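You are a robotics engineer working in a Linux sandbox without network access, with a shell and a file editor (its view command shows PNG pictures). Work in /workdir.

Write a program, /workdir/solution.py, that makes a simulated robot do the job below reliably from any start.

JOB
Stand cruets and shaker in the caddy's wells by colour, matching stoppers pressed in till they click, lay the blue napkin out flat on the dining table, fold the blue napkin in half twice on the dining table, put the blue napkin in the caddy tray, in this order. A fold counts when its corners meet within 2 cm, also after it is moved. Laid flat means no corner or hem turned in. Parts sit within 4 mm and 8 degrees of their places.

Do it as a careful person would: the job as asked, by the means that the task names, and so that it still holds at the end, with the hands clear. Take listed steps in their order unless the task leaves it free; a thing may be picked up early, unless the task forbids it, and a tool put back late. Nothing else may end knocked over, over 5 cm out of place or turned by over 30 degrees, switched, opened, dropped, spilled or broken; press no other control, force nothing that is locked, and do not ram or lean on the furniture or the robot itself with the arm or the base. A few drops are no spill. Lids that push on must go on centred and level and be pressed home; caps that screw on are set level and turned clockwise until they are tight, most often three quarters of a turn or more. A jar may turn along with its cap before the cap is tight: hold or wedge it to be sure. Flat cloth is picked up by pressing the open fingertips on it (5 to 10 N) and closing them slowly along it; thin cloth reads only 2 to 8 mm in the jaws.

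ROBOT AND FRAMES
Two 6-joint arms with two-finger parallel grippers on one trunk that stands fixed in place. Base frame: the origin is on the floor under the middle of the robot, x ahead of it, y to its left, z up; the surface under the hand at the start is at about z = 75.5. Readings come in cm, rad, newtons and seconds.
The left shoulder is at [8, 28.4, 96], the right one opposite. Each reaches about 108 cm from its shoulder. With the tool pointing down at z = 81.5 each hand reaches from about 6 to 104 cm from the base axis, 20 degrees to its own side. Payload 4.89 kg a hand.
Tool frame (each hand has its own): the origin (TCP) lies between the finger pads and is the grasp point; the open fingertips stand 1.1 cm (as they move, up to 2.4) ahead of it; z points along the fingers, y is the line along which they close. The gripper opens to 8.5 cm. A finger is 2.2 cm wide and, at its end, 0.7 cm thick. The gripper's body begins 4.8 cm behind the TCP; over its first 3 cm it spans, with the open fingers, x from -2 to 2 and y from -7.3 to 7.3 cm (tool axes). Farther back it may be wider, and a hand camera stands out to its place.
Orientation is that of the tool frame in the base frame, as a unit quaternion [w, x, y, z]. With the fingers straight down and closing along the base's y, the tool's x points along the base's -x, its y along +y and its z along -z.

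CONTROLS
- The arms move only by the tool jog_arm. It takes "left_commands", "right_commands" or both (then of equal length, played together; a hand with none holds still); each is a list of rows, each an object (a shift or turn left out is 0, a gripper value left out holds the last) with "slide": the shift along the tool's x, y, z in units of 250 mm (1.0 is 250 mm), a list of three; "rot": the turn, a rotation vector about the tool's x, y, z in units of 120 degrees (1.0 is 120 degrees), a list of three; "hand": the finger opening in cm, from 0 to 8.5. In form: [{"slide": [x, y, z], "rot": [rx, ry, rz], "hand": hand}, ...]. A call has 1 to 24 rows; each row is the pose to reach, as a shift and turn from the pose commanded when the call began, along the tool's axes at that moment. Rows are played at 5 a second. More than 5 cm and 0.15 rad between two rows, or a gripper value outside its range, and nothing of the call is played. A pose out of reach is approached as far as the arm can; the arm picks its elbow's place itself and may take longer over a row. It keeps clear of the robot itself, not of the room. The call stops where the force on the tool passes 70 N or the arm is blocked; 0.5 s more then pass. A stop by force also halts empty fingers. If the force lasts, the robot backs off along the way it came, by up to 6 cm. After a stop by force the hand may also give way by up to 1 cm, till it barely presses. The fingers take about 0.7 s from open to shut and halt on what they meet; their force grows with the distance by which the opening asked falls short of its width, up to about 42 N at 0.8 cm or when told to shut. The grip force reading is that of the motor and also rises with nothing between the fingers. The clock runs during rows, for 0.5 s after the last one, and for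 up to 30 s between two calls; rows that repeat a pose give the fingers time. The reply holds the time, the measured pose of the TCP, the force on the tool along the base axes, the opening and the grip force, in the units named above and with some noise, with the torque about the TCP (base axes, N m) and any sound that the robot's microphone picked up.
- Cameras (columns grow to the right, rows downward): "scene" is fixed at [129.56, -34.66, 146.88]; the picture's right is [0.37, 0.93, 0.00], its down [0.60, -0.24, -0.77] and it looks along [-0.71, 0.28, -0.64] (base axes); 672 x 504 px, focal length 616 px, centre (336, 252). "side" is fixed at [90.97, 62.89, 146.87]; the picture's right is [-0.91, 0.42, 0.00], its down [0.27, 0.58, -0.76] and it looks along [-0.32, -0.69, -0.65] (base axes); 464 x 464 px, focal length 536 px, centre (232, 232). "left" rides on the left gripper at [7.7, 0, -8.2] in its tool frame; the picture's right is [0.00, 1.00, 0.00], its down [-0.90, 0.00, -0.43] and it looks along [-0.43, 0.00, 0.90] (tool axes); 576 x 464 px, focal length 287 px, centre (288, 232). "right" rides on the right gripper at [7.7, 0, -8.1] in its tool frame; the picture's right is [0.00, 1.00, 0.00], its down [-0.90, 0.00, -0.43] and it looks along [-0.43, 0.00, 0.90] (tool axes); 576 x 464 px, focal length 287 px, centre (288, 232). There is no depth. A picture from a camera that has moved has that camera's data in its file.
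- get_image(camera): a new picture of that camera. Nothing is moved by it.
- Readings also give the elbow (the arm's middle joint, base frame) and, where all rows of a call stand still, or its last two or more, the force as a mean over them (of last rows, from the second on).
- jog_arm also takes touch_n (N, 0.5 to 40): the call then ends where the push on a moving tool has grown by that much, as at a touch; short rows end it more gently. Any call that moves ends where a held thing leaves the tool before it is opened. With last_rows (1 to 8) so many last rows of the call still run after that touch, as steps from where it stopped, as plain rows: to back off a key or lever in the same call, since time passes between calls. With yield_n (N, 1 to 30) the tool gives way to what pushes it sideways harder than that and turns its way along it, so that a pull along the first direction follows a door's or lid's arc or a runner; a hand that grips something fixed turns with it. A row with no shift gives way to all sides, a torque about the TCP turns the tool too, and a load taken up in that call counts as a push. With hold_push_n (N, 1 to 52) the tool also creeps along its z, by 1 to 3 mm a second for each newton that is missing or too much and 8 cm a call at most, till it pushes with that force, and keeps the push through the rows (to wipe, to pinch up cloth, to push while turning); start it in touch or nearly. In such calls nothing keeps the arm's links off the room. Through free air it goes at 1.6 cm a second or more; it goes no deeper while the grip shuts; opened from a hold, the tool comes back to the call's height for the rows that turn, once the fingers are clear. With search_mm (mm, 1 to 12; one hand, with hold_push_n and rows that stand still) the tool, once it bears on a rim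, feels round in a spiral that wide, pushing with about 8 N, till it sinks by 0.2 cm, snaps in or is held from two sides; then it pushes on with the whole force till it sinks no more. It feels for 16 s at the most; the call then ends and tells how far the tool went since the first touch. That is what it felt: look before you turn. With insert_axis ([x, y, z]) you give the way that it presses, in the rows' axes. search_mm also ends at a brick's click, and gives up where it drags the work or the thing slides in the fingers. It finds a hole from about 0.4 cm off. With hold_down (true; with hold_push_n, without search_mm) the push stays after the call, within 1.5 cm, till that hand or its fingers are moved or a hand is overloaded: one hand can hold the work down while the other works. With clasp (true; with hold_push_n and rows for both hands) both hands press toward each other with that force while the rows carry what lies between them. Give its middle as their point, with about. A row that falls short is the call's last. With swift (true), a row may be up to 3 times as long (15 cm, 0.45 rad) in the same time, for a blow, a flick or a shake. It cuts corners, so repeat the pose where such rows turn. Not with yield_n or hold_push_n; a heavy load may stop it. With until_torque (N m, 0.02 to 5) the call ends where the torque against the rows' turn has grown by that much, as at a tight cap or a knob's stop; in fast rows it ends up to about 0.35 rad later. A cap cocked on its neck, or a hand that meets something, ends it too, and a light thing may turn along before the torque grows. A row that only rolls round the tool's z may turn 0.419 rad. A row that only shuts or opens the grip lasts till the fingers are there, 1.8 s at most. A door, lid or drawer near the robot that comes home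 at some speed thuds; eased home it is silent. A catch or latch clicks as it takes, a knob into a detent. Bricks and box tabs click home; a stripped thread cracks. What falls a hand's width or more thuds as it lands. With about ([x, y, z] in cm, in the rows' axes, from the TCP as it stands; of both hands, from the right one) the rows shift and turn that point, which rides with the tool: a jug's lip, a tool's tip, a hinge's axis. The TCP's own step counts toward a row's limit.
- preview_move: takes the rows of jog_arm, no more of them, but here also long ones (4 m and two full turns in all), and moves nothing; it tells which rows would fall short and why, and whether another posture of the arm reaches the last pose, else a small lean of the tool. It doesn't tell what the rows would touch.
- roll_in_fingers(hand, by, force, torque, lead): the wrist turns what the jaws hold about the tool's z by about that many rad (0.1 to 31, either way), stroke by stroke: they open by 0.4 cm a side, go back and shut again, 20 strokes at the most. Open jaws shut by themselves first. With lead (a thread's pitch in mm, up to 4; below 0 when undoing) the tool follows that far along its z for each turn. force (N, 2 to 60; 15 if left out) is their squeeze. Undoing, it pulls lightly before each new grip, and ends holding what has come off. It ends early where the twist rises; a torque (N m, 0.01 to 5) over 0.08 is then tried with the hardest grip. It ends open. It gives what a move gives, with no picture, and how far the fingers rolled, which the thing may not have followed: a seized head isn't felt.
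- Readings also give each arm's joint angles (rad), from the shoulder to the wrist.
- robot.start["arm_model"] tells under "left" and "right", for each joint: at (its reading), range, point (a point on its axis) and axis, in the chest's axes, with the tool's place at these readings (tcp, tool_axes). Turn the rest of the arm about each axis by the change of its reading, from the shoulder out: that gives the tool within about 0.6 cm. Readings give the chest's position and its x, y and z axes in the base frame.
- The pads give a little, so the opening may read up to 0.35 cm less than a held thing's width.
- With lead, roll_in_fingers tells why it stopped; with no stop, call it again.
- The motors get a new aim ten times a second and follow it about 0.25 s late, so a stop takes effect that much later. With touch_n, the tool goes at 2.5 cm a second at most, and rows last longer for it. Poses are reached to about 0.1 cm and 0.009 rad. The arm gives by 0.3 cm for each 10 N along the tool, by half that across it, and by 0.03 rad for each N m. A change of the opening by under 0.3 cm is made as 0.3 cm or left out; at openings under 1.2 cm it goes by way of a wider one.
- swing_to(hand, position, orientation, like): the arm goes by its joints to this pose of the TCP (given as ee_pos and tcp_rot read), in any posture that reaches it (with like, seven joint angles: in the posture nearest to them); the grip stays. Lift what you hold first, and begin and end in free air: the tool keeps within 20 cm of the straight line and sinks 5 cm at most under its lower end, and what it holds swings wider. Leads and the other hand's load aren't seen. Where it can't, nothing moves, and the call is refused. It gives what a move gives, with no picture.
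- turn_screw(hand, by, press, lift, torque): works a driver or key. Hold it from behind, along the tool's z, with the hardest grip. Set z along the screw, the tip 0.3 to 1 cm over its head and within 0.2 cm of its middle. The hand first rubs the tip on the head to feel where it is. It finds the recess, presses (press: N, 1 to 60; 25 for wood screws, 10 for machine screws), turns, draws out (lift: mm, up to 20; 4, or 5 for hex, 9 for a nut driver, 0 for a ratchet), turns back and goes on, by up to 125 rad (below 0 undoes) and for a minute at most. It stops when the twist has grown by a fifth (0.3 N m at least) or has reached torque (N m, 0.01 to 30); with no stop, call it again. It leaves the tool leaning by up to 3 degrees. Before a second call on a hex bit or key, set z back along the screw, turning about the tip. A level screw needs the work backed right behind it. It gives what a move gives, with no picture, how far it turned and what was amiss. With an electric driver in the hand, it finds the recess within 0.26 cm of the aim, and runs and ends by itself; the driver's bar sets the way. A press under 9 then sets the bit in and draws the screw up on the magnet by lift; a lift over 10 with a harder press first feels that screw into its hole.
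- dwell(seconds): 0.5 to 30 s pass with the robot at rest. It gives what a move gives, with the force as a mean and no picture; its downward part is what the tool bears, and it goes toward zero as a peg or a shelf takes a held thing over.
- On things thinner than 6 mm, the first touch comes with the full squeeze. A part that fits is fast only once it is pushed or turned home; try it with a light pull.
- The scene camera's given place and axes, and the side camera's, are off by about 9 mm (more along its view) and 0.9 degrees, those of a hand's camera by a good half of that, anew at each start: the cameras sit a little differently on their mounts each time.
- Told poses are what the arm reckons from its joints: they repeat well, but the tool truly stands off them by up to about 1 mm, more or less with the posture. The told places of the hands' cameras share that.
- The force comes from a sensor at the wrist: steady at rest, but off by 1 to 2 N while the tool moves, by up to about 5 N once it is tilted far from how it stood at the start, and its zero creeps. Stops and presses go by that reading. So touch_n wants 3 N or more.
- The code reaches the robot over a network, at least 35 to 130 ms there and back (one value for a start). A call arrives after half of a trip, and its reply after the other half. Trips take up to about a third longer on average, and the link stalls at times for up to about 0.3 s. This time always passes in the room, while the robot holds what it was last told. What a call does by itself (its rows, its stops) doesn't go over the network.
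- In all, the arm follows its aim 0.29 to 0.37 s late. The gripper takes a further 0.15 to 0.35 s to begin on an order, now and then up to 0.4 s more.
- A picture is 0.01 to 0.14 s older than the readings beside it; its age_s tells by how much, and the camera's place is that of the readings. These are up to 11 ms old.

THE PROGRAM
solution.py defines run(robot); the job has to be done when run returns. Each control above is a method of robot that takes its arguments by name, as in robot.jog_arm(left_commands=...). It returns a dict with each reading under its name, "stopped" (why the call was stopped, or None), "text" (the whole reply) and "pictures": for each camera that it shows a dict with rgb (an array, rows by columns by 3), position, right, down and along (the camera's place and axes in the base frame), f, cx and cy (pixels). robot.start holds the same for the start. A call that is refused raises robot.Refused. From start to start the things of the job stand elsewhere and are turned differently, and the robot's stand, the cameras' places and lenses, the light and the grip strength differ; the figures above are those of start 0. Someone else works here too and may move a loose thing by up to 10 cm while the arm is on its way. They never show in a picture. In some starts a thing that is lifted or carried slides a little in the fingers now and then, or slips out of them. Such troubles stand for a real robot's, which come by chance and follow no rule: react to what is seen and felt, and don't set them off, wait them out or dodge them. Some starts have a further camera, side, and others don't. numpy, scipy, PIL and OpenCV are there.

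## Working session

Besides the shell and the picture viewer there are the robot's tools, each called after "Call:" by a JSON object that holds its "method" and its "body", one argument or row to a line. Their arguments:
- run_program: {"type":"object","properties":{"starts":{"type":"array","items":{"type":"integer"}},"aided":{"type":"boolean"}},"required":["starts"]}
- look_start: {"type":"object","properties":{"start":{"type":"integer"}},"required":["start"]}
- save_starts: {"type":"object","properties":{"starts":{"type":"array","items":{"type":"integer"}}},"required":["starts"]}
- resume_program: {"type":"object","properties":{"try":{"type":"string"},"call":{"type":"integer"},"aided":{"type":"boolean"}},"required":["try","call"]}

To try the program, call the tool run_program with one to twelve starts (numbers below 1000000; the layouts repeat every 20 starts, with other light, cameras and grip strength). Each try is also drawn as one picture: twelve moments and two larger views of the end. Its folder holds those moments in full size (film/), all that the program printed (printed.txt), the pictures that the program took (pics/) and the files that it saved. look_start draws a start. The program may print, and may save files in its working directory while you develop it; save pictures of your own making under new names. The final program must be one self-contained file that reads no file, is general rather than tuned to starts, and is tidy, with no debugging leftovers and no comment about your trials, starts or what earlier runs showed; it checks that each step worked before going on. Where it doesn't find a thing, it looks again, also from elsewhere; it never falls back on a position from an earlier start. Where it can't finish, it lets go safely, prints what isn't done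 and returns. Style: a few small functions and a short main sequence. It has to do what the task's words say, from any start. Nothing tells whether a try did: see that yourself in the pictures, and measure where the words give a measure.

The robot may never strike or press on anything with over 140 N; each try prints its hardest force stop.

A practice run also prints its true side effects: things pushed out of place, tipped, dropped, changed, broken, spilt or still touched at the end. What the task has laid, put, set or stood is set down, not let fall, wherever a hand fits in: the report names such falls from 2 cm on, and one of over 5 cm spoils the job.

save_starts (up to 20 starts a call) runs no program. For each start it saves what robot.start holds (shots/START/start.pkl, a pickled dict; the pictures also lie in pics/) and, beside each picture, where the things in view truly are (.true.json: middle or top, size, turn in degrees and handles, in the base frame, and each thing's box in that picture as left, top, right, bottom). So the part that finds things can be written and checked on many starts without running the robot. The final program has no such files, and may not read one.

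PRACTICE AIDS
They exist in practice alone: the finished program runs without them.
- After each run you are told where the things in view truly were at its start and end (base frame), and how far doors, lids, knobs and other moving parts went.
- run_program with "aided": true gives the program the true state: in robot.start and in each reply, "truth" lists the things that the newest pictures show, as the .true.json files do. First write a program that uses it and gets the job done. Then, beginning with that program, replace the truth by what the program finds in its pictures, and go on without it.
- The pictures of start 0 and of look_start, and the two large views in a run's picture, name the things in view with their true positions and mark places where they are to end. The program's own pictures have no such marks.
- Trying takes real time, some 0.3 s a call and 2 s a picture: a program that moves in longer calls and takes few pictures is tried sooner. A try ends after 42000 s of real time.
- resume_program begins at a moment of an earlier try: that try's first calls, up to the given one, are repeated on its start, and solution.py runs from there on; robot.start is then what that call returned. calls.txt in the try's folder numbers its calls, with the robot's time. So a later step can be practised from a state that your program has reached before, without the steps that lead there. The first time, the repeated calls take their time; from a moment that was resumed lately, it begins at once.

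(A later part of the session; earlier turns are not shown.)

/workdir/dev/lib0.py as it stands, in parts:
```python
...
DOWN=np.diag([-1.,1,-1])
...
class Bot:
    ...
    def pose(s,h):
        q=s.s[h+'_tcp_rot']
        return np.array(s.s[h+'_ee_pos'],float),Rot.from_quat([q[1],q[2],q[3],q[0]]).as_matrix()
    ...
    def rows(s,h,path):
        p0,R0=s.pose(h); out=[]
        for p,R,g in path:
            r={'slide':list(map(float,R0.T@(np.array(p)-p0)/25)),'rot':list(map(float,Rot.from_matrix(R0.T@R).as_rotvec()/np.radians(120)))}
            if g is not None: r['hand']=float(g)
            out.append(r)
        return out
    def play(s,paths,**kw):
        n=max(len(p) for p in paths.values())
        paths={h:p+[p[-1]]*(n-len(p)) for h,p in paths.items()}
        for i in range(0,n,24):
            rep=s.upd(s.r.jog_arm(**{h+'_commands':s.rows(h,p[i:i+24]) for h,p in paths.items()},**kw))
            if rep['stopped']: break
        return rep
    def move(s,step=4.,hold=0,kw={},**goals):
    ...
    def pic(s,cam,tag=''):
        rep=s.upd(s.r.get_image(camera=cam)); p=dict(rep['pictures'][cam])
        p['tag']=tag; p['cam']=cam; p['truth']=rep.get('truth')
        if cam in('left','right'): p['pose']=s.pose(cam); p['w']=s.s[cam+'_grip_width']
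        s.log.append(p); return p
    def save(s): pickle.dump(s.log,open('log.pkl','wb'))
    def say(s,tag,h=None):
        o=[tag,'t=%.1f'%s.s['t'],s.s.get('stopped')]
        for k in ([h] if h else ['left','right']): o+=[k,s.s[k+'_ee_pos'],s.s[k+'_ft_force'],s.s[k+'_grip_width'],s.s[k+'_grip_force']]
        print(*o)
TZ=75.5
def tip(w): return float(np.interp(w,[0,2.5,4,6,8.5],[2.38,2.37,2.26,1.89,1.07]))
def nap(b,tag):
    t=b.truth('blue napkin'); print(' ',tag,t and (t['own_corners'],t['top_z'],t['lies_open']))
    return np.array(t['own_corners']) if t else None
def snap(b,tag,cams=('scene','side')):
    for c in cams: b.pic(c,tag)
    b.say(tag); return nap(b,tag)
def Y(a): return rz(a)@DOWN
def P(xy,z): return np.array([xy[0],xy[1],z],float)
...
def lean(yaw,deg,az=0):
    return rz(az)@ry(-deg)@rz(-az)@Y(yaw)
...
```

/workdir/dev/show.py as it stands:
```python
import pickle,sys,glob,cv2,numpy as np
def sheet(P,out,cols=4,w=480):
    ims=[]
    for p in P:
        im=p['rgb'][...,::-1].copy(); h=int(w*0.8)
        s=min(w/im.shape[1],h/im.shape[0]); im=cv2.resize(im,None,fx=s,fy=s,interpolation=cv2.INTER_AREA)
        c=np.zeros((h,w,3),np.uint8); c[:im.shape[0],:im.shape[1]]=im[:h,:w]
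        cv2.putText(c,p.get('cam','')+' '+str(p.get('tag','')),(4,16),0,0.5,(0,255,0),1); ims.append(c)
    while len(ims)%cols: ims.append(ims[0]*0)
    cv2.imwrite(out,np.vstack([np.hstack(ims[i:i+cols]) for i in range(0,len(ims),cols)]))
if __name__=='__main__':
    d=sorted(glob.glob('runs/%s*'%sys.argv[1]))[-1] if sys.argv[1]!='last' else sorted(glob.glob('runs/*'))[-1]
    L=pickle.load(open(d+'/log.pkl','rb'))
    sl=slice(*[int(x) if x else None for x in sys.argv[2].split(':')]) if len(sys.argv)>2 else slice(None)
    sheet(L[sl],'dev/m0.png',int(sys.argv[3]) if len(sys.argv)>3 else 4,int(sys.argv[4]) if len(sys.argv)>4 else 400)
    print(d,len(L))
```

Call:
{"method": "resume_program", "body": {
  "try": "007_start0",
  "call": 120,
  "aided": true
}}

```text
start 0: the program ran to its end; ended at 177 s after 32 calls; force stops 0; side effects: none; picture: runs/010_start0/film.png
truly, at the start (base frame, cm): table caddy middle [66.0, -36.0, 77.0], turned -90.0 degrees; soy cruet middle [63.3, 21.5, 80.0], turned -90.0 degrees; vinegar cruet middle [70.8, 30.5, 80.0], turned -90.0 degrees; chili cruet middle [70.8, 21.5, 80.0], turned -90.0 degrees; sesame shaker middle [63.3, 30.5, 79.2], turned -90.0 degrees; black stopper middle [55.8, 31.6, 77.0], turned -90.0 degrees; white stopper middle [55.8, 20.6, 77.0], turned -90.0 degrees; red stopper middle [55.8, 26.1, 77.0], turned -90.0 degrees; blue napkin middle [66.5, -2.9, 77.4], its own corners [[57.6, -9.1, 75.7], [60.0, -0.1, 75.6], [64.3, 11.3, 77.3], [77.2, -8.7, 75.6]], 33% lying open; dining table top [85.0, -5.0, 75.5], turned 90.0 degrees; caddy tray top [62.9, -36.0, 76.1], turned -90.0 degrees; yellow drying tray middle [62.8, 26.0, 76.0], turned -90.0 degrees
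truly, at the end (base frame, cm): table caddy middle [66.0, -36.0, 77.0], turned -90.0 degrees; soy cruet middle [63.3, 21.5, 80.0], turned -90.0 degrees; vinegar cruet middle [70.8, 30.5, 80.0], turned -90.0 degrees; chili cruet middle [70.8, 21.5, 80.0], turned -90.0 degrees; sesame shaker middle [63.3, 30.5, 79.2], turned -90.0 degrees; black stopper middle [55.8, 31.6, 77.0], turned -90.0 degrees; white stopper middle [55.8, 20.6, 77.0], turned -90.0 degrees; red stopper middle [55.8, 26.1, 77.0], turned -90.0 degrees; blue napkin middle [67.7, -11.7, 76.2], its own corners [[58.9, -19.7, 75.6], [74.4, -4.5, 75.6], [74.2, -8.3, 78.0], [59.9, -19.3, 76.9]], 27% lying open; dining table top [85.0, -5.0, 75.5], turned 90.0 degrees; caddy tray top [62.9, -36.0, 76.1], turned -90.0 degrees; yellow drying tray middle [62.8, 26.0, 76.0], turned -90.0 degrees
ft [58.17, 6.4, 84.02] [0.3, 2.0, 0.5] 2.63 0.1 right [68.32, 7.96, 84.05] [0.9, 0.0, -0.4] 2.63 0.0
  above ([[57.5, -20.6, 75.6], [57.0, 8.5, 75.7], [55.8, 8.5, 76.8], [58.5, -20.2, 77.0]], 77.1, 0.5)
touch t=156.6 None left [58.22, 6.42, 78.28] [1.5, 2.1, 0.6] 2.63 0.2 right [68.36, 8.07, 78.02] [-0.9, 0.4, 0.6] 2.63 0.1
  touch ([[58.0, -20.3, 75.6], [57.0, 8.5, 75.5], [55.9, 8.5, 76.8], [59.0, -20.0, 77.0]], 77.1, 0.49)
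pinch t=163.1 None left [58.5, 6.41, 78.23] [0.5, 3.0, 8.2] 0.11 1.3 right [68.41, 8.05, 78.04] [-1.4, -1.4, 7.7] 0.17 42.3
  pinch ([[59.3, -19.8, 75.6], [57.3, 8.1, 75.6], [57.3, 9.0, 77.3], [60.4, -19.3, 77.0]], 77.3, 0.48)
f0.1 t=164.8 None left [58.28, 4.1, 81.9] [1.4, 1.7, -0.5] 0.08 0.0 right [68.51, 5.6, 81.59] [-0.8, -0.5, -0.5] 0.17 41.5
  f0.1 ([[59.3, -19.8, 75.6], [60.1, 9.3, 75.8], [57.9, 9.7, 76.4], [60.3, -19.3, 77.0]], 80.8, 0.46)
f0.25 t=166.4 None left [58.43, 0.62, 86.29] [1.3, 2.2, -0.7] 0.08 0.0 right [68.99, 1.88, 85.98] [-0.4, 1.1, 0.1] 0.17 41.5
  f0.25 ([[59.2, -19.8, 75.6], [65.1, 8.0, 75.7], [61.7, 8.7, 78.8], [60.1, -19.2, 77.0]], 85.1, 0.41)
f0.5 t=168.2 None left [58.68, -5.16, 88.22] [1.3, 2.4, -0.4] 0.08 0.0 right [69.39, -4.16, 88.03] [-0.8, 0.2, -0.6] 0.17 41.7
  f0.5 ([[59.2, -19.8, 75.6], [70.4, 3.6, 76.0], [65.8, 5.0, 81.6], [60.3, -19.3, 77.0]], 87.0, 0.35)
f0.75 t=170.0 None left [58.92, -10.97, 85.27] [1.0, 3.0, 0.4] 0.08 0.1 right [70.03, -10.21, 84.99] [-0.8, -0.2, 0.1] 0.17 41.7
  f0.75 ([[59.2, -19.8, 75.6], [72.3, -0.1, 75.8], [72.8, -2.1, 77.8], [60.3, -19.3, 76.9]], 83.9, 0.29)
f1 t=172.4 None left [59.14, -16.74, 79.22] [1.2, 2.2, 0.3] 0.08 0.1 right [70.54, -16.26, 78.99] [-0.2, 0.5, 0.1] 0.17 41.7
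  f1 ([[59.0, -19.7, 75.6], [74.6, -5.1, 75.6], [73.8, -8.9, 79.0], [60.1, -19.3, 76.9]], 79.3, 0.26)
down t=172.4 None left [59.14, -16.74, 79.22] [1.2, 2.2, 0.3] 0.08 0.1 right [70.54, -16.26, 78.99] [-0.2, 0.5, 0.1] 0.17 41.7
  down ([[59.0, -19.7, 75.6], [74.6, -5.1, 75.6], [73.8, -8.9, 79.0], [60.1, -19.3, 76.9]], 79.3, 0.26)
open t=174.8 None left [59.15, -16.73, 79.23] [1.4, 2.0, 0.4] 7.0 0.0 right [70.55, -16.25, 79.0] [0.0, 0.8, -0.1] 7.0 0.0
  open ([[58.9, -19.7, 75.6], [74.3, -4.5, 75.6], [73.9, -8.6, 78.4], [59.9, -19.3, 76.9]], 79.7, 0.28)
up t=177.1 None left [56.12, -13.77, 87.98] [1.3, 1.5, 0.4] 6.97 0.0 right [70.46, -16.23, 88.0] [0.1, 0.5, -1.1] 7.0 0.0
  up ([[58.9, -19.7, 75.6], [74.4, -4.5, 75.6], [74.2, -8.3, 78.0], [59.9, -19.3, 76.9]], 79.8, 0.27)
122.59315824508667
```

```bash
cd /workdir; head -20 runs/010*/printed.txt | cut -c1-300; python3 dev/show.py last : 5 400
```

```text
[[ 57.08123092 -20.99860613]
 [ 55.05219701   8.46307103]
 [ 69.19252024   9.65602436]
 [ 71.46785959 -20.26754561]]
  s ([[57.5, -20.6, 75.6], [57.0, 8.5, 75.7], [55.8, 8.5, 76.8], [58.5, -20.2, 77.0]], 77.1, 0.5)
[[ 57.5        -20.6       ]
 [ 55.47096609   8.86167716]
 [ 69.61128933  10.05463049]
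 [ 71.88662867 -19.86893948]]
above t=151.7 None left [58.17, 6.4, 84.02] [0.3, 2.0, 0.5] 2.63 0.1 right [68.32, 7.96, 84.05] [0.9, 0.0, -0.4] 2.63 0.0
  above ([[57.5, -20.6, 75.6], [57.0, 8.5, 75.7], [55.8, 8.5, 76.8], [58.5, -20.2, 77.0]], 77.1, 0.5)
touch t=156.6 None left [58.22, 6.42, 78.28] [1.5, 2.1, 0.6] 2.63 0.2 right [68.36, 8.07, 78.02] [-0.9, 0.4, 0.6] 2.63 0.1
  touch ([[58.0, -20.3, 75.6], [57.0, 8.5, 75.5], [55.9, 8.5, 76.8], [59.0, -20.0, 77.0]], 77.1, 0.49)
pinch t=163.1 None left [58.5, 6.41, 78.23] [0.5, 3.0, 8.2] 0.11 1.3 right [68.41, 8.05, 78.04] [-1.4, -1.4, 7.7] 0.17 42.3
  pinch ([[59.3, -19.8, 75.6], [57.3, 8.1, 75.6], [57.3, 9.0, 77.3], [60.4, -19.3, 77.0]], 77.3, 0.48)
f0.1 t=164.8 None left [58.28, 4.1, 81.9] [1.4, 1.7, -0.5] 0.08 0.0 right [68.51, 5.6, 81.59] [-0.8, -0.5, -0.5] 0.17 41.5
  f0.1 ([[59.3, -19.8, 75.6], [60.1, 9.3, 75.8], [57.9, 9.7, 76.4], [60.3, -19.3, 77.0]], 80.8, 0.46)
f0.25 t=166.4 None left [58.43, 0.62, 86.29] [1.3, 2.2, -0.7] 0.08 0.0 right [68.99, 1.88, 85.98] [-0.4, 1.1, 0.1] 0.17 41.5
  f0.25 ([[59.2, -19.8, 75.6], [65.1, 8.0, 75.7], [61.7, 8.7, 78.8], [60.1, -19.2, 77.0]], 85.1, 0.41)
f0.5 t=168.2 None left [58.68, -5.16, 88.22] [1.3, 2.4, -0.4] 0.08 0.0 right [69.39, -4.16, 88.03] [-0.8, 0.2, -0.6] 0.17 41.7
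runs/010_start0 19
```

View /workdir/dev/m0.png

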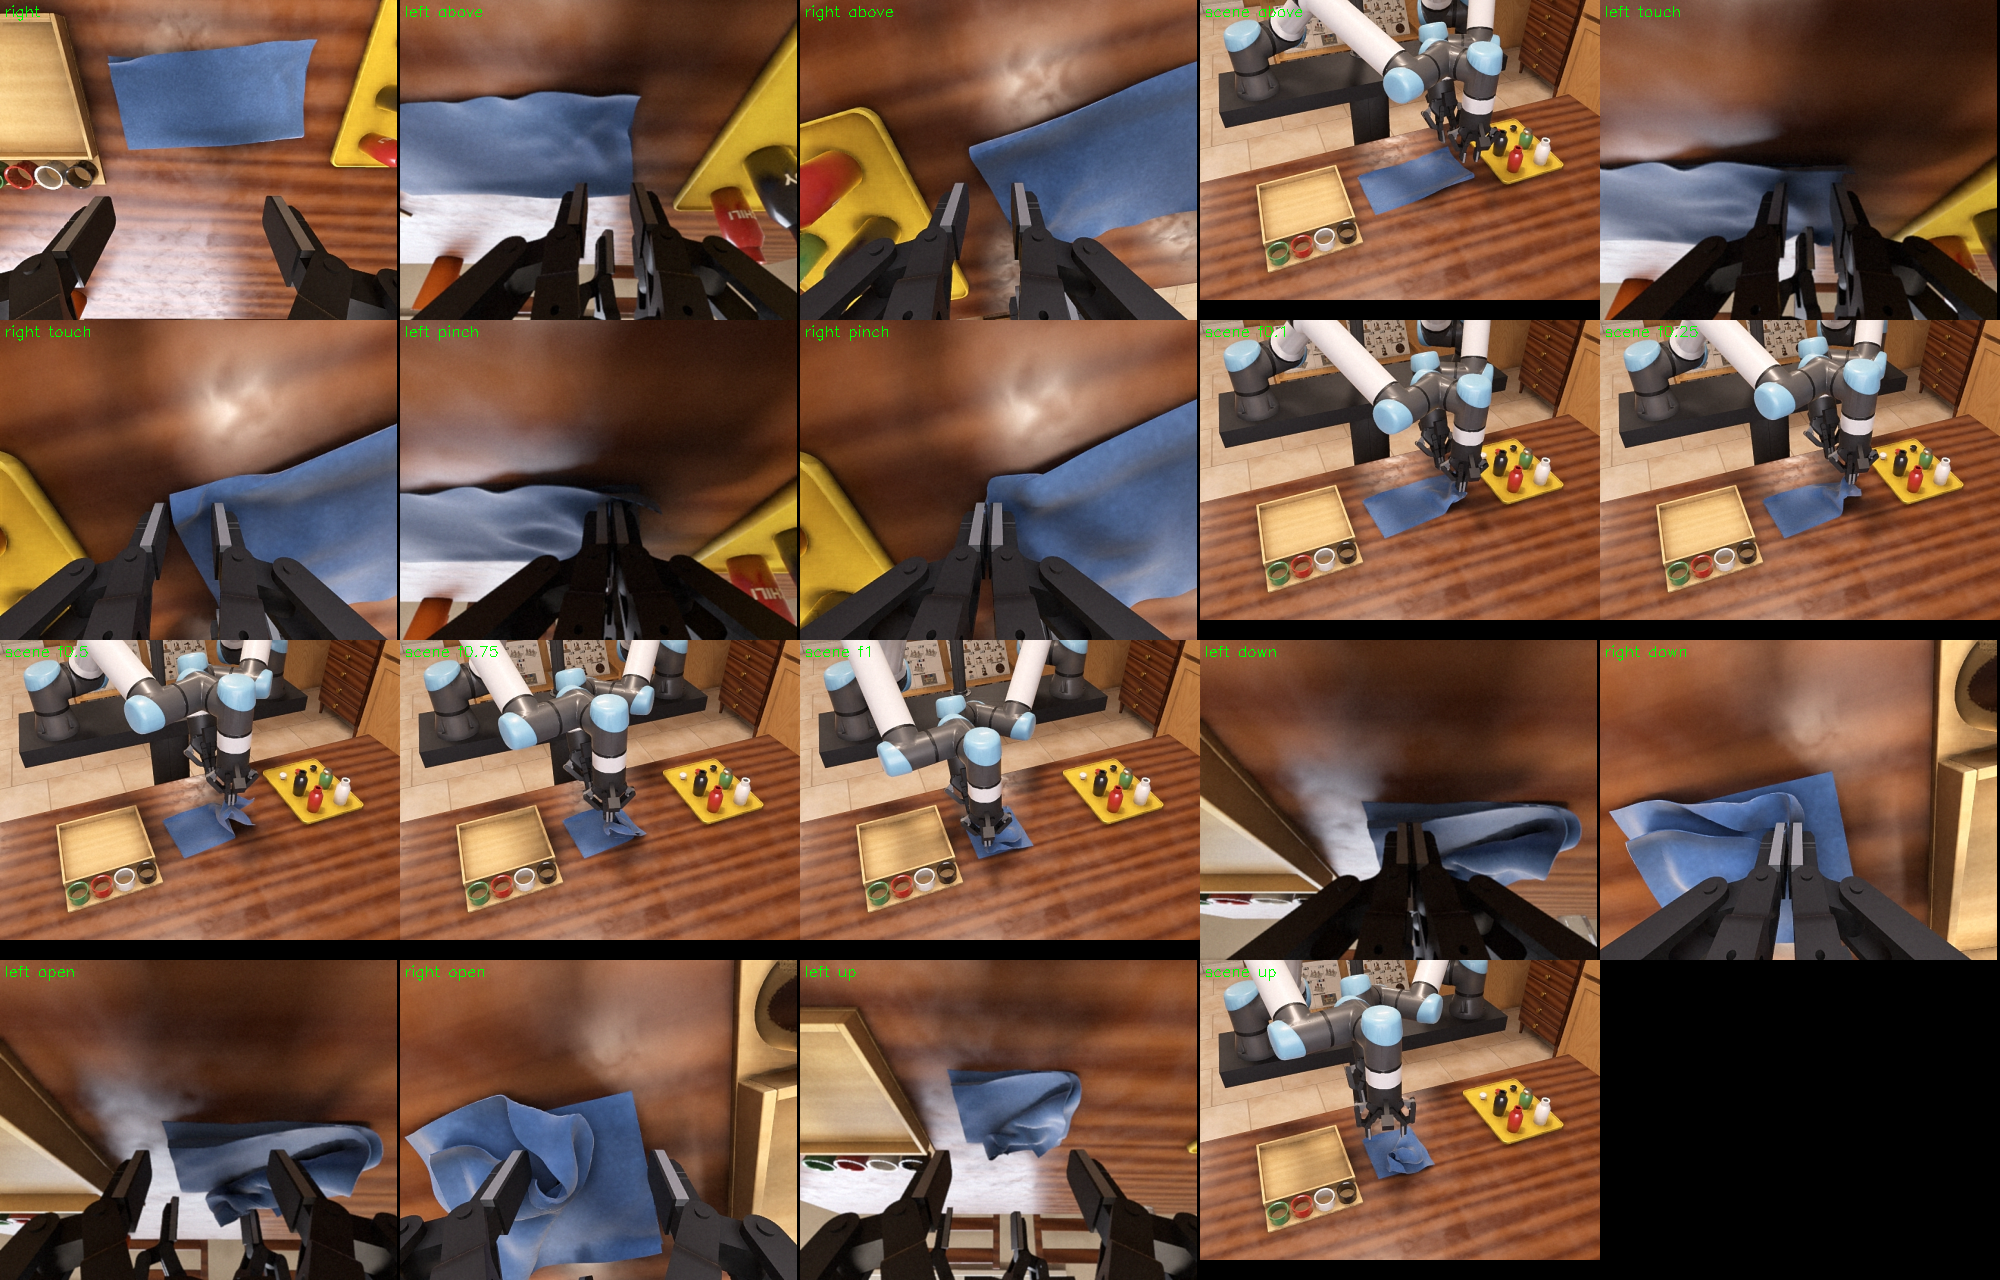

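```bash
cd /workdir; cat >> dev/lib0.py <<'E'
def touch(b,h,xy,R,W,z0=None):
    z=TZ+tip(W)
    b.move(**{h:(P(xy,z+(z0 or 1.2)),R,W)})
    b.move(**{h:(P(xy,z-0.6),R,W)},step=0.3,kw=dict(touch_n=4))
def pinch(b,hs,ws,F=7):
    b.play({h:[(*b.pose(h),w) for w in ws[h]] for h in hs},hold_push_n=F)
E
cat > dev/e10.py <<'E'
def run(robot):
    b=Bot(robot)
    t0=time.time()
    gl=np.array([58.6,8.5-1.0-1.75]); gr=np.array([60.0,-20.2+0.9+1.3])
    b.move(right=(P(gr,84),DOWN,2.6),left=(P(gl,84),DOWN,3.5))
    touch(b,'left',gl,DOWN,3.5); touch(b,'right',gr,DOWN,2.6); snap(b,'touch',('left','right'))
    pinch(b,['left','right'],{'left':[3.5,3.5,0,0],'right':[2.6,2.6,0,0]}); snap(b,'pinch',('left','right'))
    b.move(right=(P(gr,82),DOWN),left=(P(gl,82),DOWN),step=1); snap(b,'lift',('left','right','side'))
    b.move(right=(P(gr,78.1),DOWN),left=(P(gl,78.1),DOWN),step=1)
    pinch(b,['left','right'],{'left':[0,0,3.5,3.5],'right':[0,0,2.6,2.6]},4); snap(b,'spread',('left','right'))
    gl2=gl+[7,0]; gr2=gr+[7,0]
    b.move(right=(P(gr,82),DOWN),left=(P(gl,82),DOWN),step=2)
    b.move(right=(P(gr2,82),DOWN,2.6),left=(P(gl2,82),DOWN,3.5),step=2); snap(b,'above2',('left','right'))
    touch(b,'left',gl2,DOWN,3.5); touch(b,'right',gr2,DOWN,2.6); snap(b,'touch',('left','right'))
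    pinch(b,['left','right'],{'left':[3.5,3.5,2.8,2.1,1.4,0,0],'right':[2.6,2.6,2.1,1.7,1.3,0,0]},12); snap(b,'pinch',('left','right'))
    b.move(right=(P(gr2,82),DOWN),left=(P(gl2,82),DOWN),step=1); snap(b,'lift',('left','right','side'))
    print(time.time()-t0)
    b.save()
E
cat dev/lib0.py dev/e10.py > solution.py
```

```text
(no output)
```

Call:
{"method": "resume_program", "body": {
  "try": "007_start0",
  "call": 120,
  "aided": true
}}

```text
start 0: the program ran to its end; ended at 184 s after 35 calls; force stops 0; side effects: blue napkin is still touched; picture: runs/011_start0/film.png
truly, at the start (base frame, cm): table caddy middle [66.0, -36.0, 77.0], turned -90.0 degrees; soy cruet middle [63.3, 21.5, 80.0], turned -90.0 degrees; vinegar cruet middle [70.8, 30.5, 80.0], turned -90.0 degrees; chili cruet middle [70.8, 21.5, 80.0], turned -90.0 degrees; sesame shaker middle [63.3, 30.5, 79.2], turned -90.0 degrees; black stopper middle [55.8, 31.6, 77.0], turned -90.0 degrees; white stopper middle [55.8, 20.6, 77.0], turned -90.0 degrees; red stopper middle [55.8, 26.1, 77.0], turned -90.0 degrees; blue napkin middle [66.5, -2.9, 77.4], its own corners [[57.6, -9.1, 75.7], [60.0, -0.1, 75.6], [64.3, 11.3, 77.3], [77.2, -8.7, 75.6]], 33% lying open; dining table top [85.0, -5.0, 75.5], turned 90.0 degrees; caddy tray top [62.9, -36.0, 76.1], turned -90.0 degrees; yellow drying tray middle [62.8, 26.0, 76.0], turned -90.0 degrees
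truly, at the end (base frame, cm): table caddy middle [66.0, -36.0, 77.0], turned -90.0 degrees; soy cruet middle [63.3, 21.5, 80.0], turned -90.0 degrees; vinegar cruet middle [70.8, 30.5, 80.0], turned -90.0 degrees; chili cruet middle [70.8, 21.5, 80.0], turned -90.0 degrees; sesame shaker middle [63.3, 30.5, 79.2], turned -90.0 degrees; black stopper middle [55.8, 31.6, 77.0], turned -90.0 degrees; white stopper middle [55.8, 20.6, 77.0], turned -90.0 degrees; red stopper middle [55.8, 26.1, 77.0], turned -90.0 degrees; blue napkin middle [63.5, -4.5, 76.7], its own corners [[58.1, -20.1, 75.6], [56.8, 9.5, 75.6], [56.9, 9.9, 75.7], [57.8, -18.6, 76.8]], 43% lying open; dining table top [85.0, -5.0, 75.5], turned 90.0 degrees; caddy tray top [62.9, -36.0, 76.1], turned -90.0 degrees; yellow drying tray middle [62.8, 26.0, 76.0], turned -90.0 degrees
touch t=153.5 None left [58.57, 5.74, 77.97] [-0.3, -0.1, 0.9] 3.53 0.6 right [60.01, -18.02, 78.06] [-0.2, -0.2, 1.1] 2.63 0.5
  touch ([[57.5, -20.6, 75.6], [57.0, 8.5, 75.5], [55.9, 8.6, 76.7], [58.6, -20.2, 76.9]], 77.0, 0.5)
pinch t=160.0 None left [58.61, 5.58, 78.07] [0.8, -3.3, 5.9] 0.17 41.2 right [60.02, -17.89, 78.05] [-0.4, 2.1, 6.5] 0.0 16.6
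  pinch ([[57.6, -20.4, 75.6], [57.1, 8.3, 75.6], [55.3, 6.8, 75.6], [58.2, -19.7, 77.2]], 77.5, 0.47)
lift t=161.7 None left [58.63, 5.88, 81.68] [0.0, 0.1, -1.0] 0.17 41.4 right [59.98, -18.12, 81.72] [0.5, -0.6, -0.6] 0.0 16.5
  lift ([[57.4, -19.9, 75.6], [56.7, 9.1, 75.8], [55.4, 7.4, 78.8], [56.8, -18.5, 76.8]], 80.7, 0.48)
spread t=165.4 None left [58.6, 5.78, 77.93] [-0.3, 0.2, 3.0] 3.47 0.1 right [60.02, -18.04, 78.05] [-0.3, -1.1, 3.1] 2.6 0.1
  spread ([[57.3, -18.9, 75.6], [56.7, 9.5, 75.6], [55.1, 8.2, 75.9], [56.8, -17.6, 76.7]], 77.4, 0.48)
above2 t=168.4 None left [65.66, 5.7, 82.05] [0.2, -0.3, 0.3] 3.47 0.2 right [66.96, -18.07, 81.98] [-0.6, 0.0, 0.0] 2.6 0.1
  above2 ([[57.3, -19.5, 75.6], [56.7, 9.5, 75.8], [54.9, 8.3, 75.7], [56.7, -18.0, 76.8]], 77.2, 0.48)
touch t=174.0 None left [65.66, 5.77, 77.97] [-0.2, 0.1, 1.2] 3.47 0.2 right [67.05, -18.0, 78.03] [-0.5, -0.3, 1.1] 2.6 0.2
  touch ([[57.4, -19.5, 75.6], [56.7, 9.5, 75.8], [54.9, 8.3, 75.7], [56.7, -18.1, 76.8]], 77.2, 0.48)
pinch t=182.0 None left [65.73, 5.72, 78.02] [0.0, -0.6, 12.1] 0.36 4.6 right [67.04, -17.85, 78.36] [-2.6, 3.9, 12.6] 0.28 42.0
  pinch ([[58.0, -20.0, 75.6], [57.0, 9.6, 75.6], [56.0, 9.7, 75.9], [57.3, -18.6, 76.8]], 77.6, 0.46)
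lift t=183.7 None left [65.55, 5.6, 81.38] [0.5, -5.8, -0.6] 0.36 3.7 right [66.93, -17.92, 81.5] [-0.1, 6.3, -1.0] 0.2 41.7
  lift ([[58.1, -20.1, 75.6], [56.8, 9.5, 75.6], [56.9, 9.9, 75.7], [57.8, -18.6, 76.8]], 80.3, 0.43)
144.5456223487854
```

```bash
cd /workdir; python3 dev/show.py last : 5 400
```

```text
runs/011_start0 18
```

View /workdir/dev/m0.png

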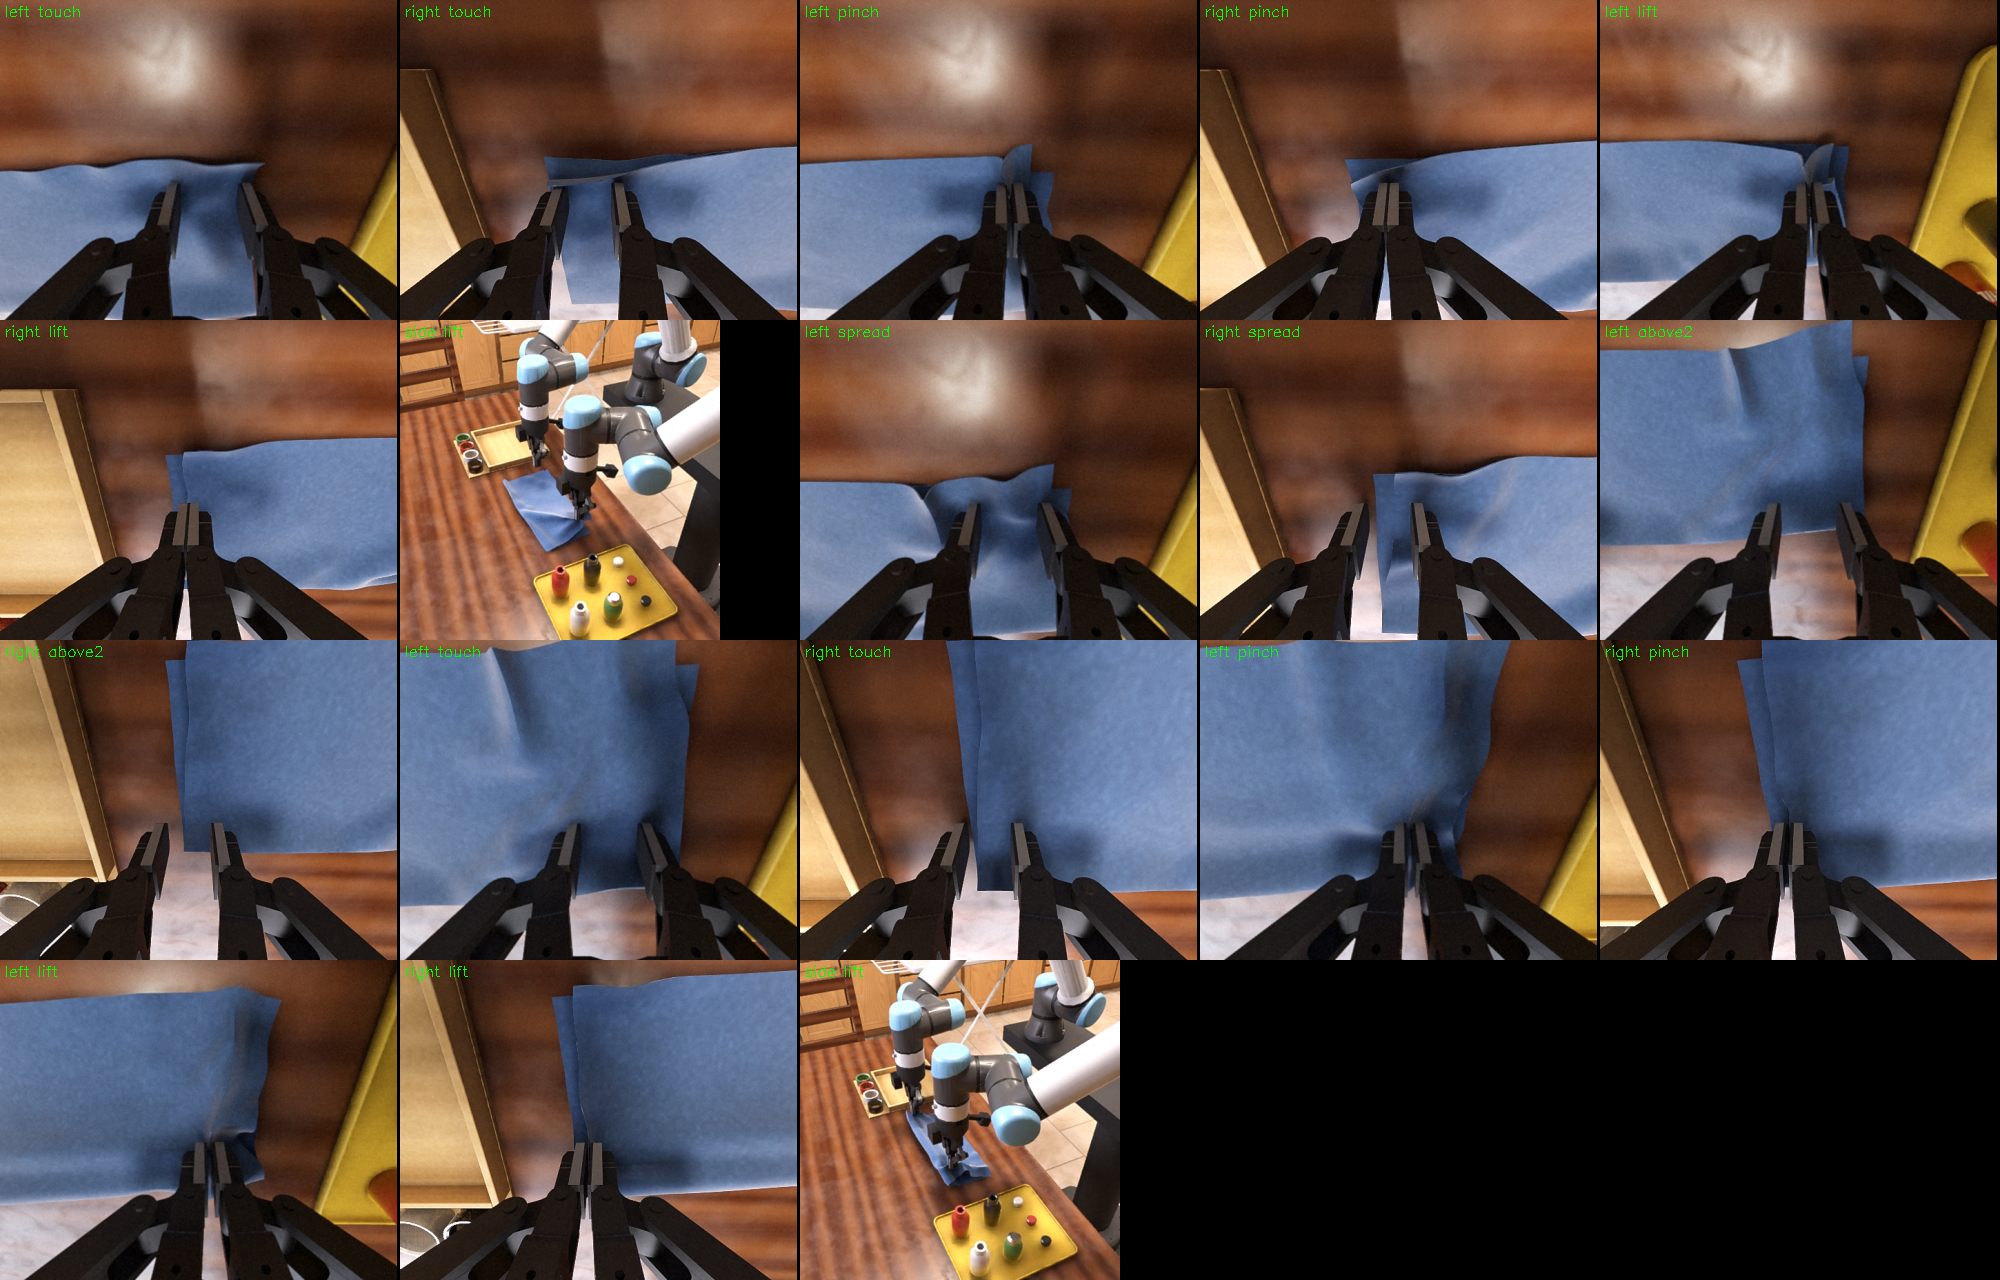

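```bash
cd /workdir; cat > dev/e11.py <<'E'
def run(robot):
    b=Bot(robot)
    t0=time.time()
    b.move(right=([66,-25,90],Y(-90),3.5),left=([66,15,92],Y(90),3.5))
    tests=[('left',(60.2,6.5),3.5,7,0.35),('right',(62,-18.5),3.5,12,9),('left',(65,1.5),3.5,7,9),('right',(66,-13),5,7,0.7),('left',(61,-3),3.5,12,0.7),('right',(66,-8),2.6,20,0.5)]
    for h,xy,W,F,st in tests:
        R=Y(90 if h=='left' else -90)
        b.move(**{h:(P(xy,84),R,W)})
        touch(b,h,xy,R,W)
        ws=[W,W]+list(np.arange(W-st,1.19,-st))+[0,0]
        t=b.s['t']
        pinch(b,[h],{h:ws},F); b.say('pinch %s %s %s %s dt %.1f'%(xy,W,F,st,b.s['t']-t),h)
        b.move(**{h:(P(xy,81),R)},step=1); b.pic(h,'lift'); b.say('   lift',h); nap(b,'')
        b.move(**{h:(P(xy,78.1),R)},step=1)
        pinch(b,[h],{h:[0,0,W,W]},5); b.pic(h,'spread'); nap(b,'spread')
        b.move(**{h:(P(xy,84),R)},step=2)
        b.move(**{h:([64,15 if h=='left' else -28,92],R)})
    print(time.time()-t0)
    b.save()
E
cat dev/lib0.py dev/e11.py > solution.py
```

```text
(no output)
```

Call:
{"method": "resume_program", "body": {
  "try": "007_start0",
  "call": 120,
  "aided": true
}}

```text
start 0: the program ran to its end; ended at 255 s after 67 calls; force stops 0; side effects: none; picture: runs/012_start0/film.png
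truly, at the start (base frame, cm): table caddy middle [66.0, -36.0, 77.0], turned -90.0 degrees; soy cruet middle [63.3, 21.5, 80.0], turned -90.0 degrees; vinegar cruet middle [70.8, 30.5, 80.0], turned -90.0 degrees; chili cruet middle [70.8, 21.5, 80.0], turned -90.0 degrees; sesame shaker middle [63.3, 30.5, 79.2], turned -90.0 degrees; black stopper middle [55.8, 31.6, 77.0], turned -90.0 degrees; white stopper middle [55.8, 20.6, 77.0], turned -90.0 degrees; red stopper middle [55.8, 26.1, 77.0], turned -90.0 degrees; blue napkin middle [66.5, -2.9, 77.4], its own corners [[57.6, -9.1, 75.7], [60.0, -0.1, 75.6], [64.3, 11.3, 77.3], [77.2, -8.7, 75.6]], 33% lying open; dining table top [85.0, -5.0, 75.5], turned 90.0 degrees; caddy tray top [62.9, -36.0, 76.1], turned -90.0 degrees; yellow drying tray middle [62.8, 26.0, 76.0], turned -90.0 degrees
truly, at the end (base frame, cm): table caddy middle [66.0, -36.0, 77.0], turned -90.0 degrees; soy cruet middle [63.3, 21.5, 80.0], turned -90.0 degrees; vinegar cruet middle [70.8, 30.5, 80.0], turned -90.0 degrees; chili cruet middle [70.8, 21.5, 80.0], turned -90.0 degrees; sesame shaker middle [63.3, 30.5, 79.2], turned -90.0 degrees; black stopper middle [55.8, 31.6, 77.0], turned -90.0 degrees; white stopper middle [55.8, 20.6, 77.0], turned -90.0 degrees; red stopper middle [55.8, 26.1, 77.0], turned -90.0 degrees; blue napkin middle [63.8, -5.2, 75.8], its own corners [[57.6, -19.8, 75.6], [56.8, 8.9, 75.6], [57.1, 8.9, 76.4], [57.9, -19.3, 77.0]], 48% lying open; dining table top [85.0, -5.0, 75.5], turned 90.0 degrees; caddy tray top [62.9, -36.0, 76.1], turned -90.0 degrees; yellow drying tray middle [62.8, 26.0, 76.0], turned -90.0 degrees
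pinch (60.2, 6.5) 3.5 7 0.35 dt 5.0 t=158.1 None left [60.22, 6.44, 78.05] [-1.6, 0.3, 8.3] 0.2 41.7
   lift t=159.4 None left [60.12, 6.59, 80.62] [0.5, -0.1, 0.1] 0.2 41.7
   ([[57.6, -20.2, 75.6], [56.6, 8.6, 75.6], [58.4, 9.1, 76.2], [58.5, -19.8, 77.1]], 78.9, 0.48)
  spread ([[57.6, -20.2, 75.6], [56.2, 8.6, 75.5], [56.1, 8.9, 76.3], [58.6, -19.8, 77.1]], 77.2, 0.49)
pinch (62, -18.5) 3.5 12 9 dt 2.1 t=172.2 None right [62.07, -18.48, 78.06] [-1.2, -1.7, 11.1] 0.2 41.9
   lift t=173.6 None right [61.92, -18.5, 80.44] [-0.6, -0.2, -0.6] 0.2 41.5
   ([[60.1, -20.3, 76.4], [56.4, 8.6, 75.6], [56.2, 8.6, 76.6], [60.1, -19.9, 77.0]], 79.5, 0.45)
  spread ([[58.9, -20.3, 75.6], [56.4, 8.6, 75.6], [56.3, 8.7, 76.7], [58.6, -19.7, 77.0]], 77.1, 0.48)
pinch (65, 1.5) 3.5 7 9 dt 2.1 t=187.0 None left [65.08, 1.47, 78.02] [-1.1, 0.1, 6.2] 0.17 41.9
   lift t=188.3 None left [64.93, 1.49, 80.62] [-0.3, -0.2, -0.5] 0.17 41.6
   ([[58.8, -20.1, 75.8], [57.4, 9.0, 75.6], [59.1, 9.7, 76.5], [58.2, -19.4, 77.0]], 80.9, 0.45)
  spread ([[58.8, -20.2, 75.8], [56.8, 9.0, 75.6], [57.7, 9.6, 76.4], [58.4, -19.4, 77.0]], 77.0, 0.48)
pinch (66, -13) 5 7 0.7 dt 4.5 t=204.4 None right [66.04, -12.97, 78.05] [-1.4, -0.5, 6.7] 0.2 41.8
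   lift t=205.7 None right [65.99, -12.99, 80.62] [-0.2, -0.4, -0.4] 0.2 41.6
   ([[61.3, -20.8, 75.6], [56.7, 8.1, 75.6], [57.6, 8.8, 76.5], [61.1, -20.0, 76.8]], 81.6, 0.41)
  spread ([[58.5, -20.5, 75.6], [56.9, 8.5, 75.6], [57.8, 9.1, 76.6], [58.9, -19.6, 77.0]], 77.2, 0.48)
pinch (61, -3) 3.5 12 0.7 dt 7.7 t=225.0 None left [61.01, -3.0, 78.01] [-0.1, 0.3, 12.5] 0.48 5.2
   lift t=227.0 None left [60.95, -2.97, 80.45] [0.0, -0.3, -0.6] 0.17 42.0
   ([[57.4, -19.7, 75.6], [56.7, 8.5, 75.6], [56.8, 8.1, 75.7], [57.6, -19.1, 77.1]], 79.1, 0.45)
  spread ([[57.5, -19.8, 75.6], [56.8, 8.9, 75.6], [57.0, 8.9, 76.4], [57.8, -19.4, 77.0]], 77.2, 0.46)
pinch (66, -8) 2.6 20 0.5 dt 7.4 t=246.3 None right [66.08, -7.96, 78.04] [-2.3, -0.7, 19.2] 0.11 4.4
   lift t=247.6 None right [65.94, -8.04, 80.06] [0.8, -0.6, 0.4] 0.0 0.1
   ([[57.6, -19.7, 75.6], [56.8, 8.9, 75.6], [57.0, 8.9, 76.4], [57.9, -19.2, 77.0]], 77.0, 0.46)
  spread ([[57.6, -19.8, 75.6], [56.8, 8.9, 75.6], [57.1, 8.9, 76.4], [57.9, -19.3, 77.0]], 77.0, 0.48)
271.10864543914795
```

```bash
cd /workdir; head -4 runs/012*/printed.txt; python3 dev/show.py last : 4 400
```

```text
pinch (60.2, 6.5) 3.5 7 0.35 dt 5.0 t=158.1 None left [60.22, 6.44, 78.05] [-1.6, 0.3, 8.3] 0.2 41.7
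   lift t=159.4 None left [60.12, 6.59, 80.62] [0.5, -0.1, 0.1] 0.2 41.7
   ([[57.6, -20.2, 75.6], [56.6, 8.6, 75.6], [58.4, 9.1, 76.2], [58.5, -19.8, 77.1]], 78.9, 0.48)
  spread ([[57.6, -20.2, 75.6], [56.2, 8.6, 75.5], [56.1, 8.9, 76.3], [58.6, -19.8, 77.1]], 77.2, 0.49)
runs/012_start0 12
```

View /workdir/dev/m0.png

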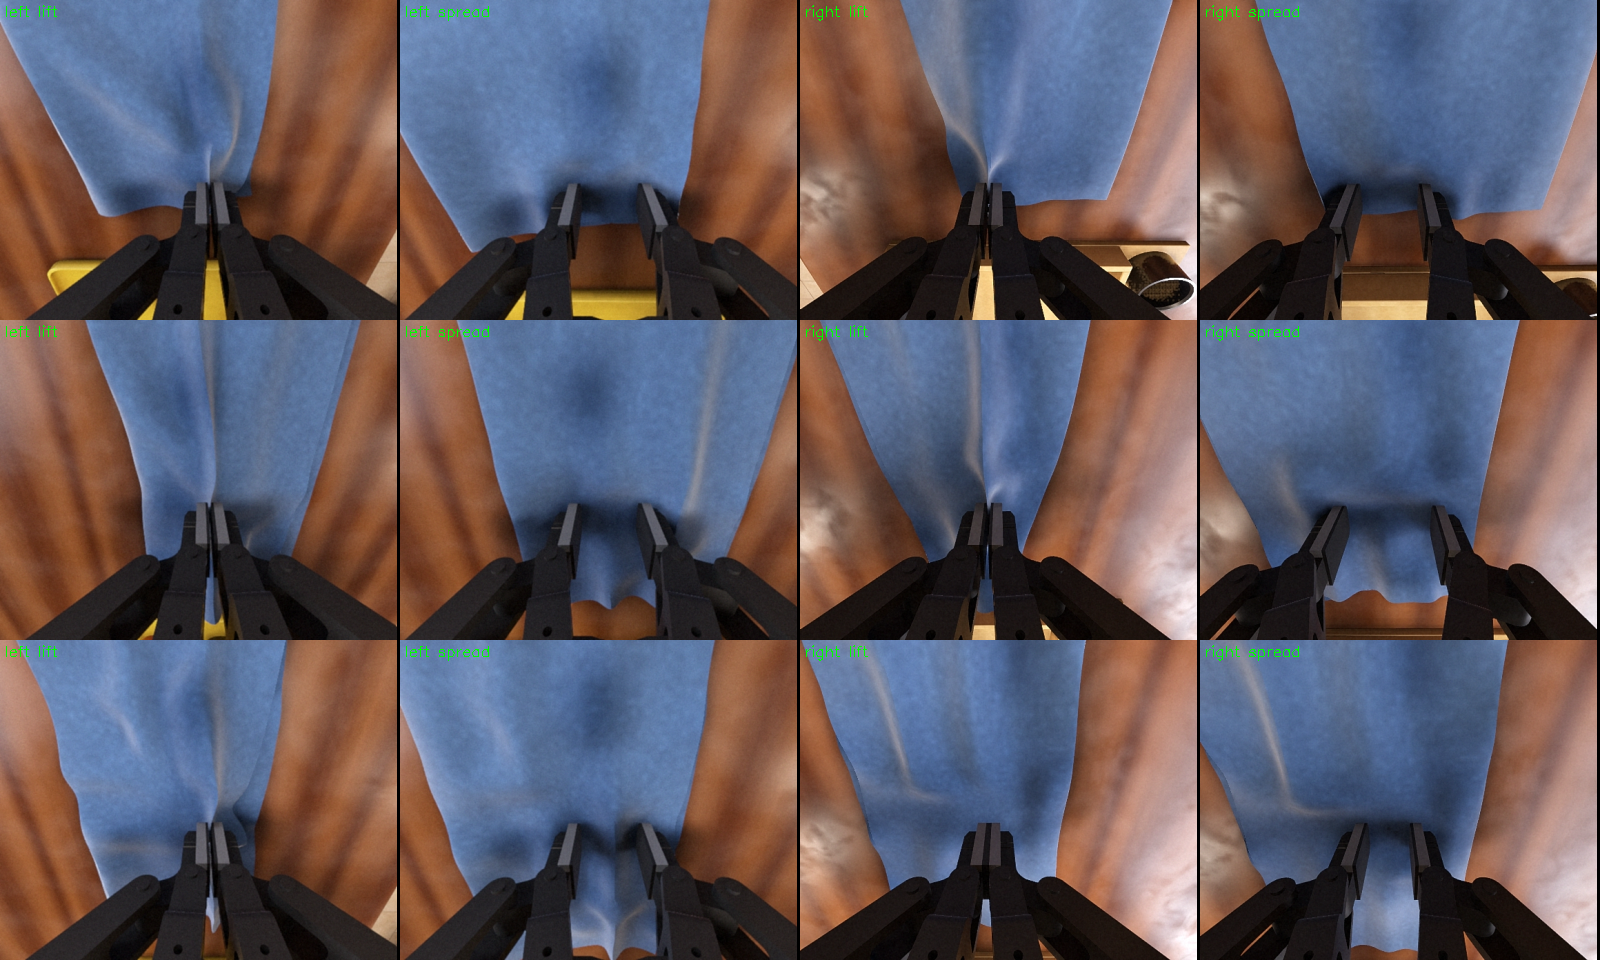

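```bash
cd /workdir; cat >> dev/lib0.py <<'E'
def prev(b,tag,**g):
    r=b.r.preview_move(**{h+'_commands':b.rows(h,[(p,R,None) for p,R in v]) for h,v in g.items()})
    print(tag,'::',r['text'][:260].replace('\n',' | '))
    return r
E
cat > dev/e12.py <<'E'
def run(robot):
    b=Bot(robot)
    b.move(left=([50,15,95],Y(45)),right=([60,-45,100],DOWN))
    for ln in (55,70,80):
      for yc in (5,-15):
        prev(b,'L lean %s yc %s'%(ln,yc),left=[([42,yc+13,90],lean(90,ln/2)),([42,yc+13,77],lean(90,ln)),([42.5,yc+7,84],lean(45,ln)),([42.5,yc,88],lean(0,ln)),([42.5,yc-7,84],lean(-45,ln)),([42.5,yc-13,77.5],lean(-90,ln))])
    b.move(left=([60,45,100],DOWN),right=([50,-15,95],Y(-45)))
    for ln in (55,70,80):
      for yc in (5,-15):
       for yaw in (-90,90):
        prev(b,'R lean %s yc %s yaw %s'%(ln,yc,yaw),right=[([42,yc-13,90],lean(yaw,ln/2)),([42,yc-13,77],lean(yaw,ln))])
    b.move(right=([47,-15,92],DOWN)); b.pic('right')
    b.move(right=([40,-15,85],lean(0,50))); b.pic('right'); b.pic('side'); b.pic('scene')
    b.save()
E
cat dev/lib0.py dev/e12.py > solution.py
```

```text
(no output)
```

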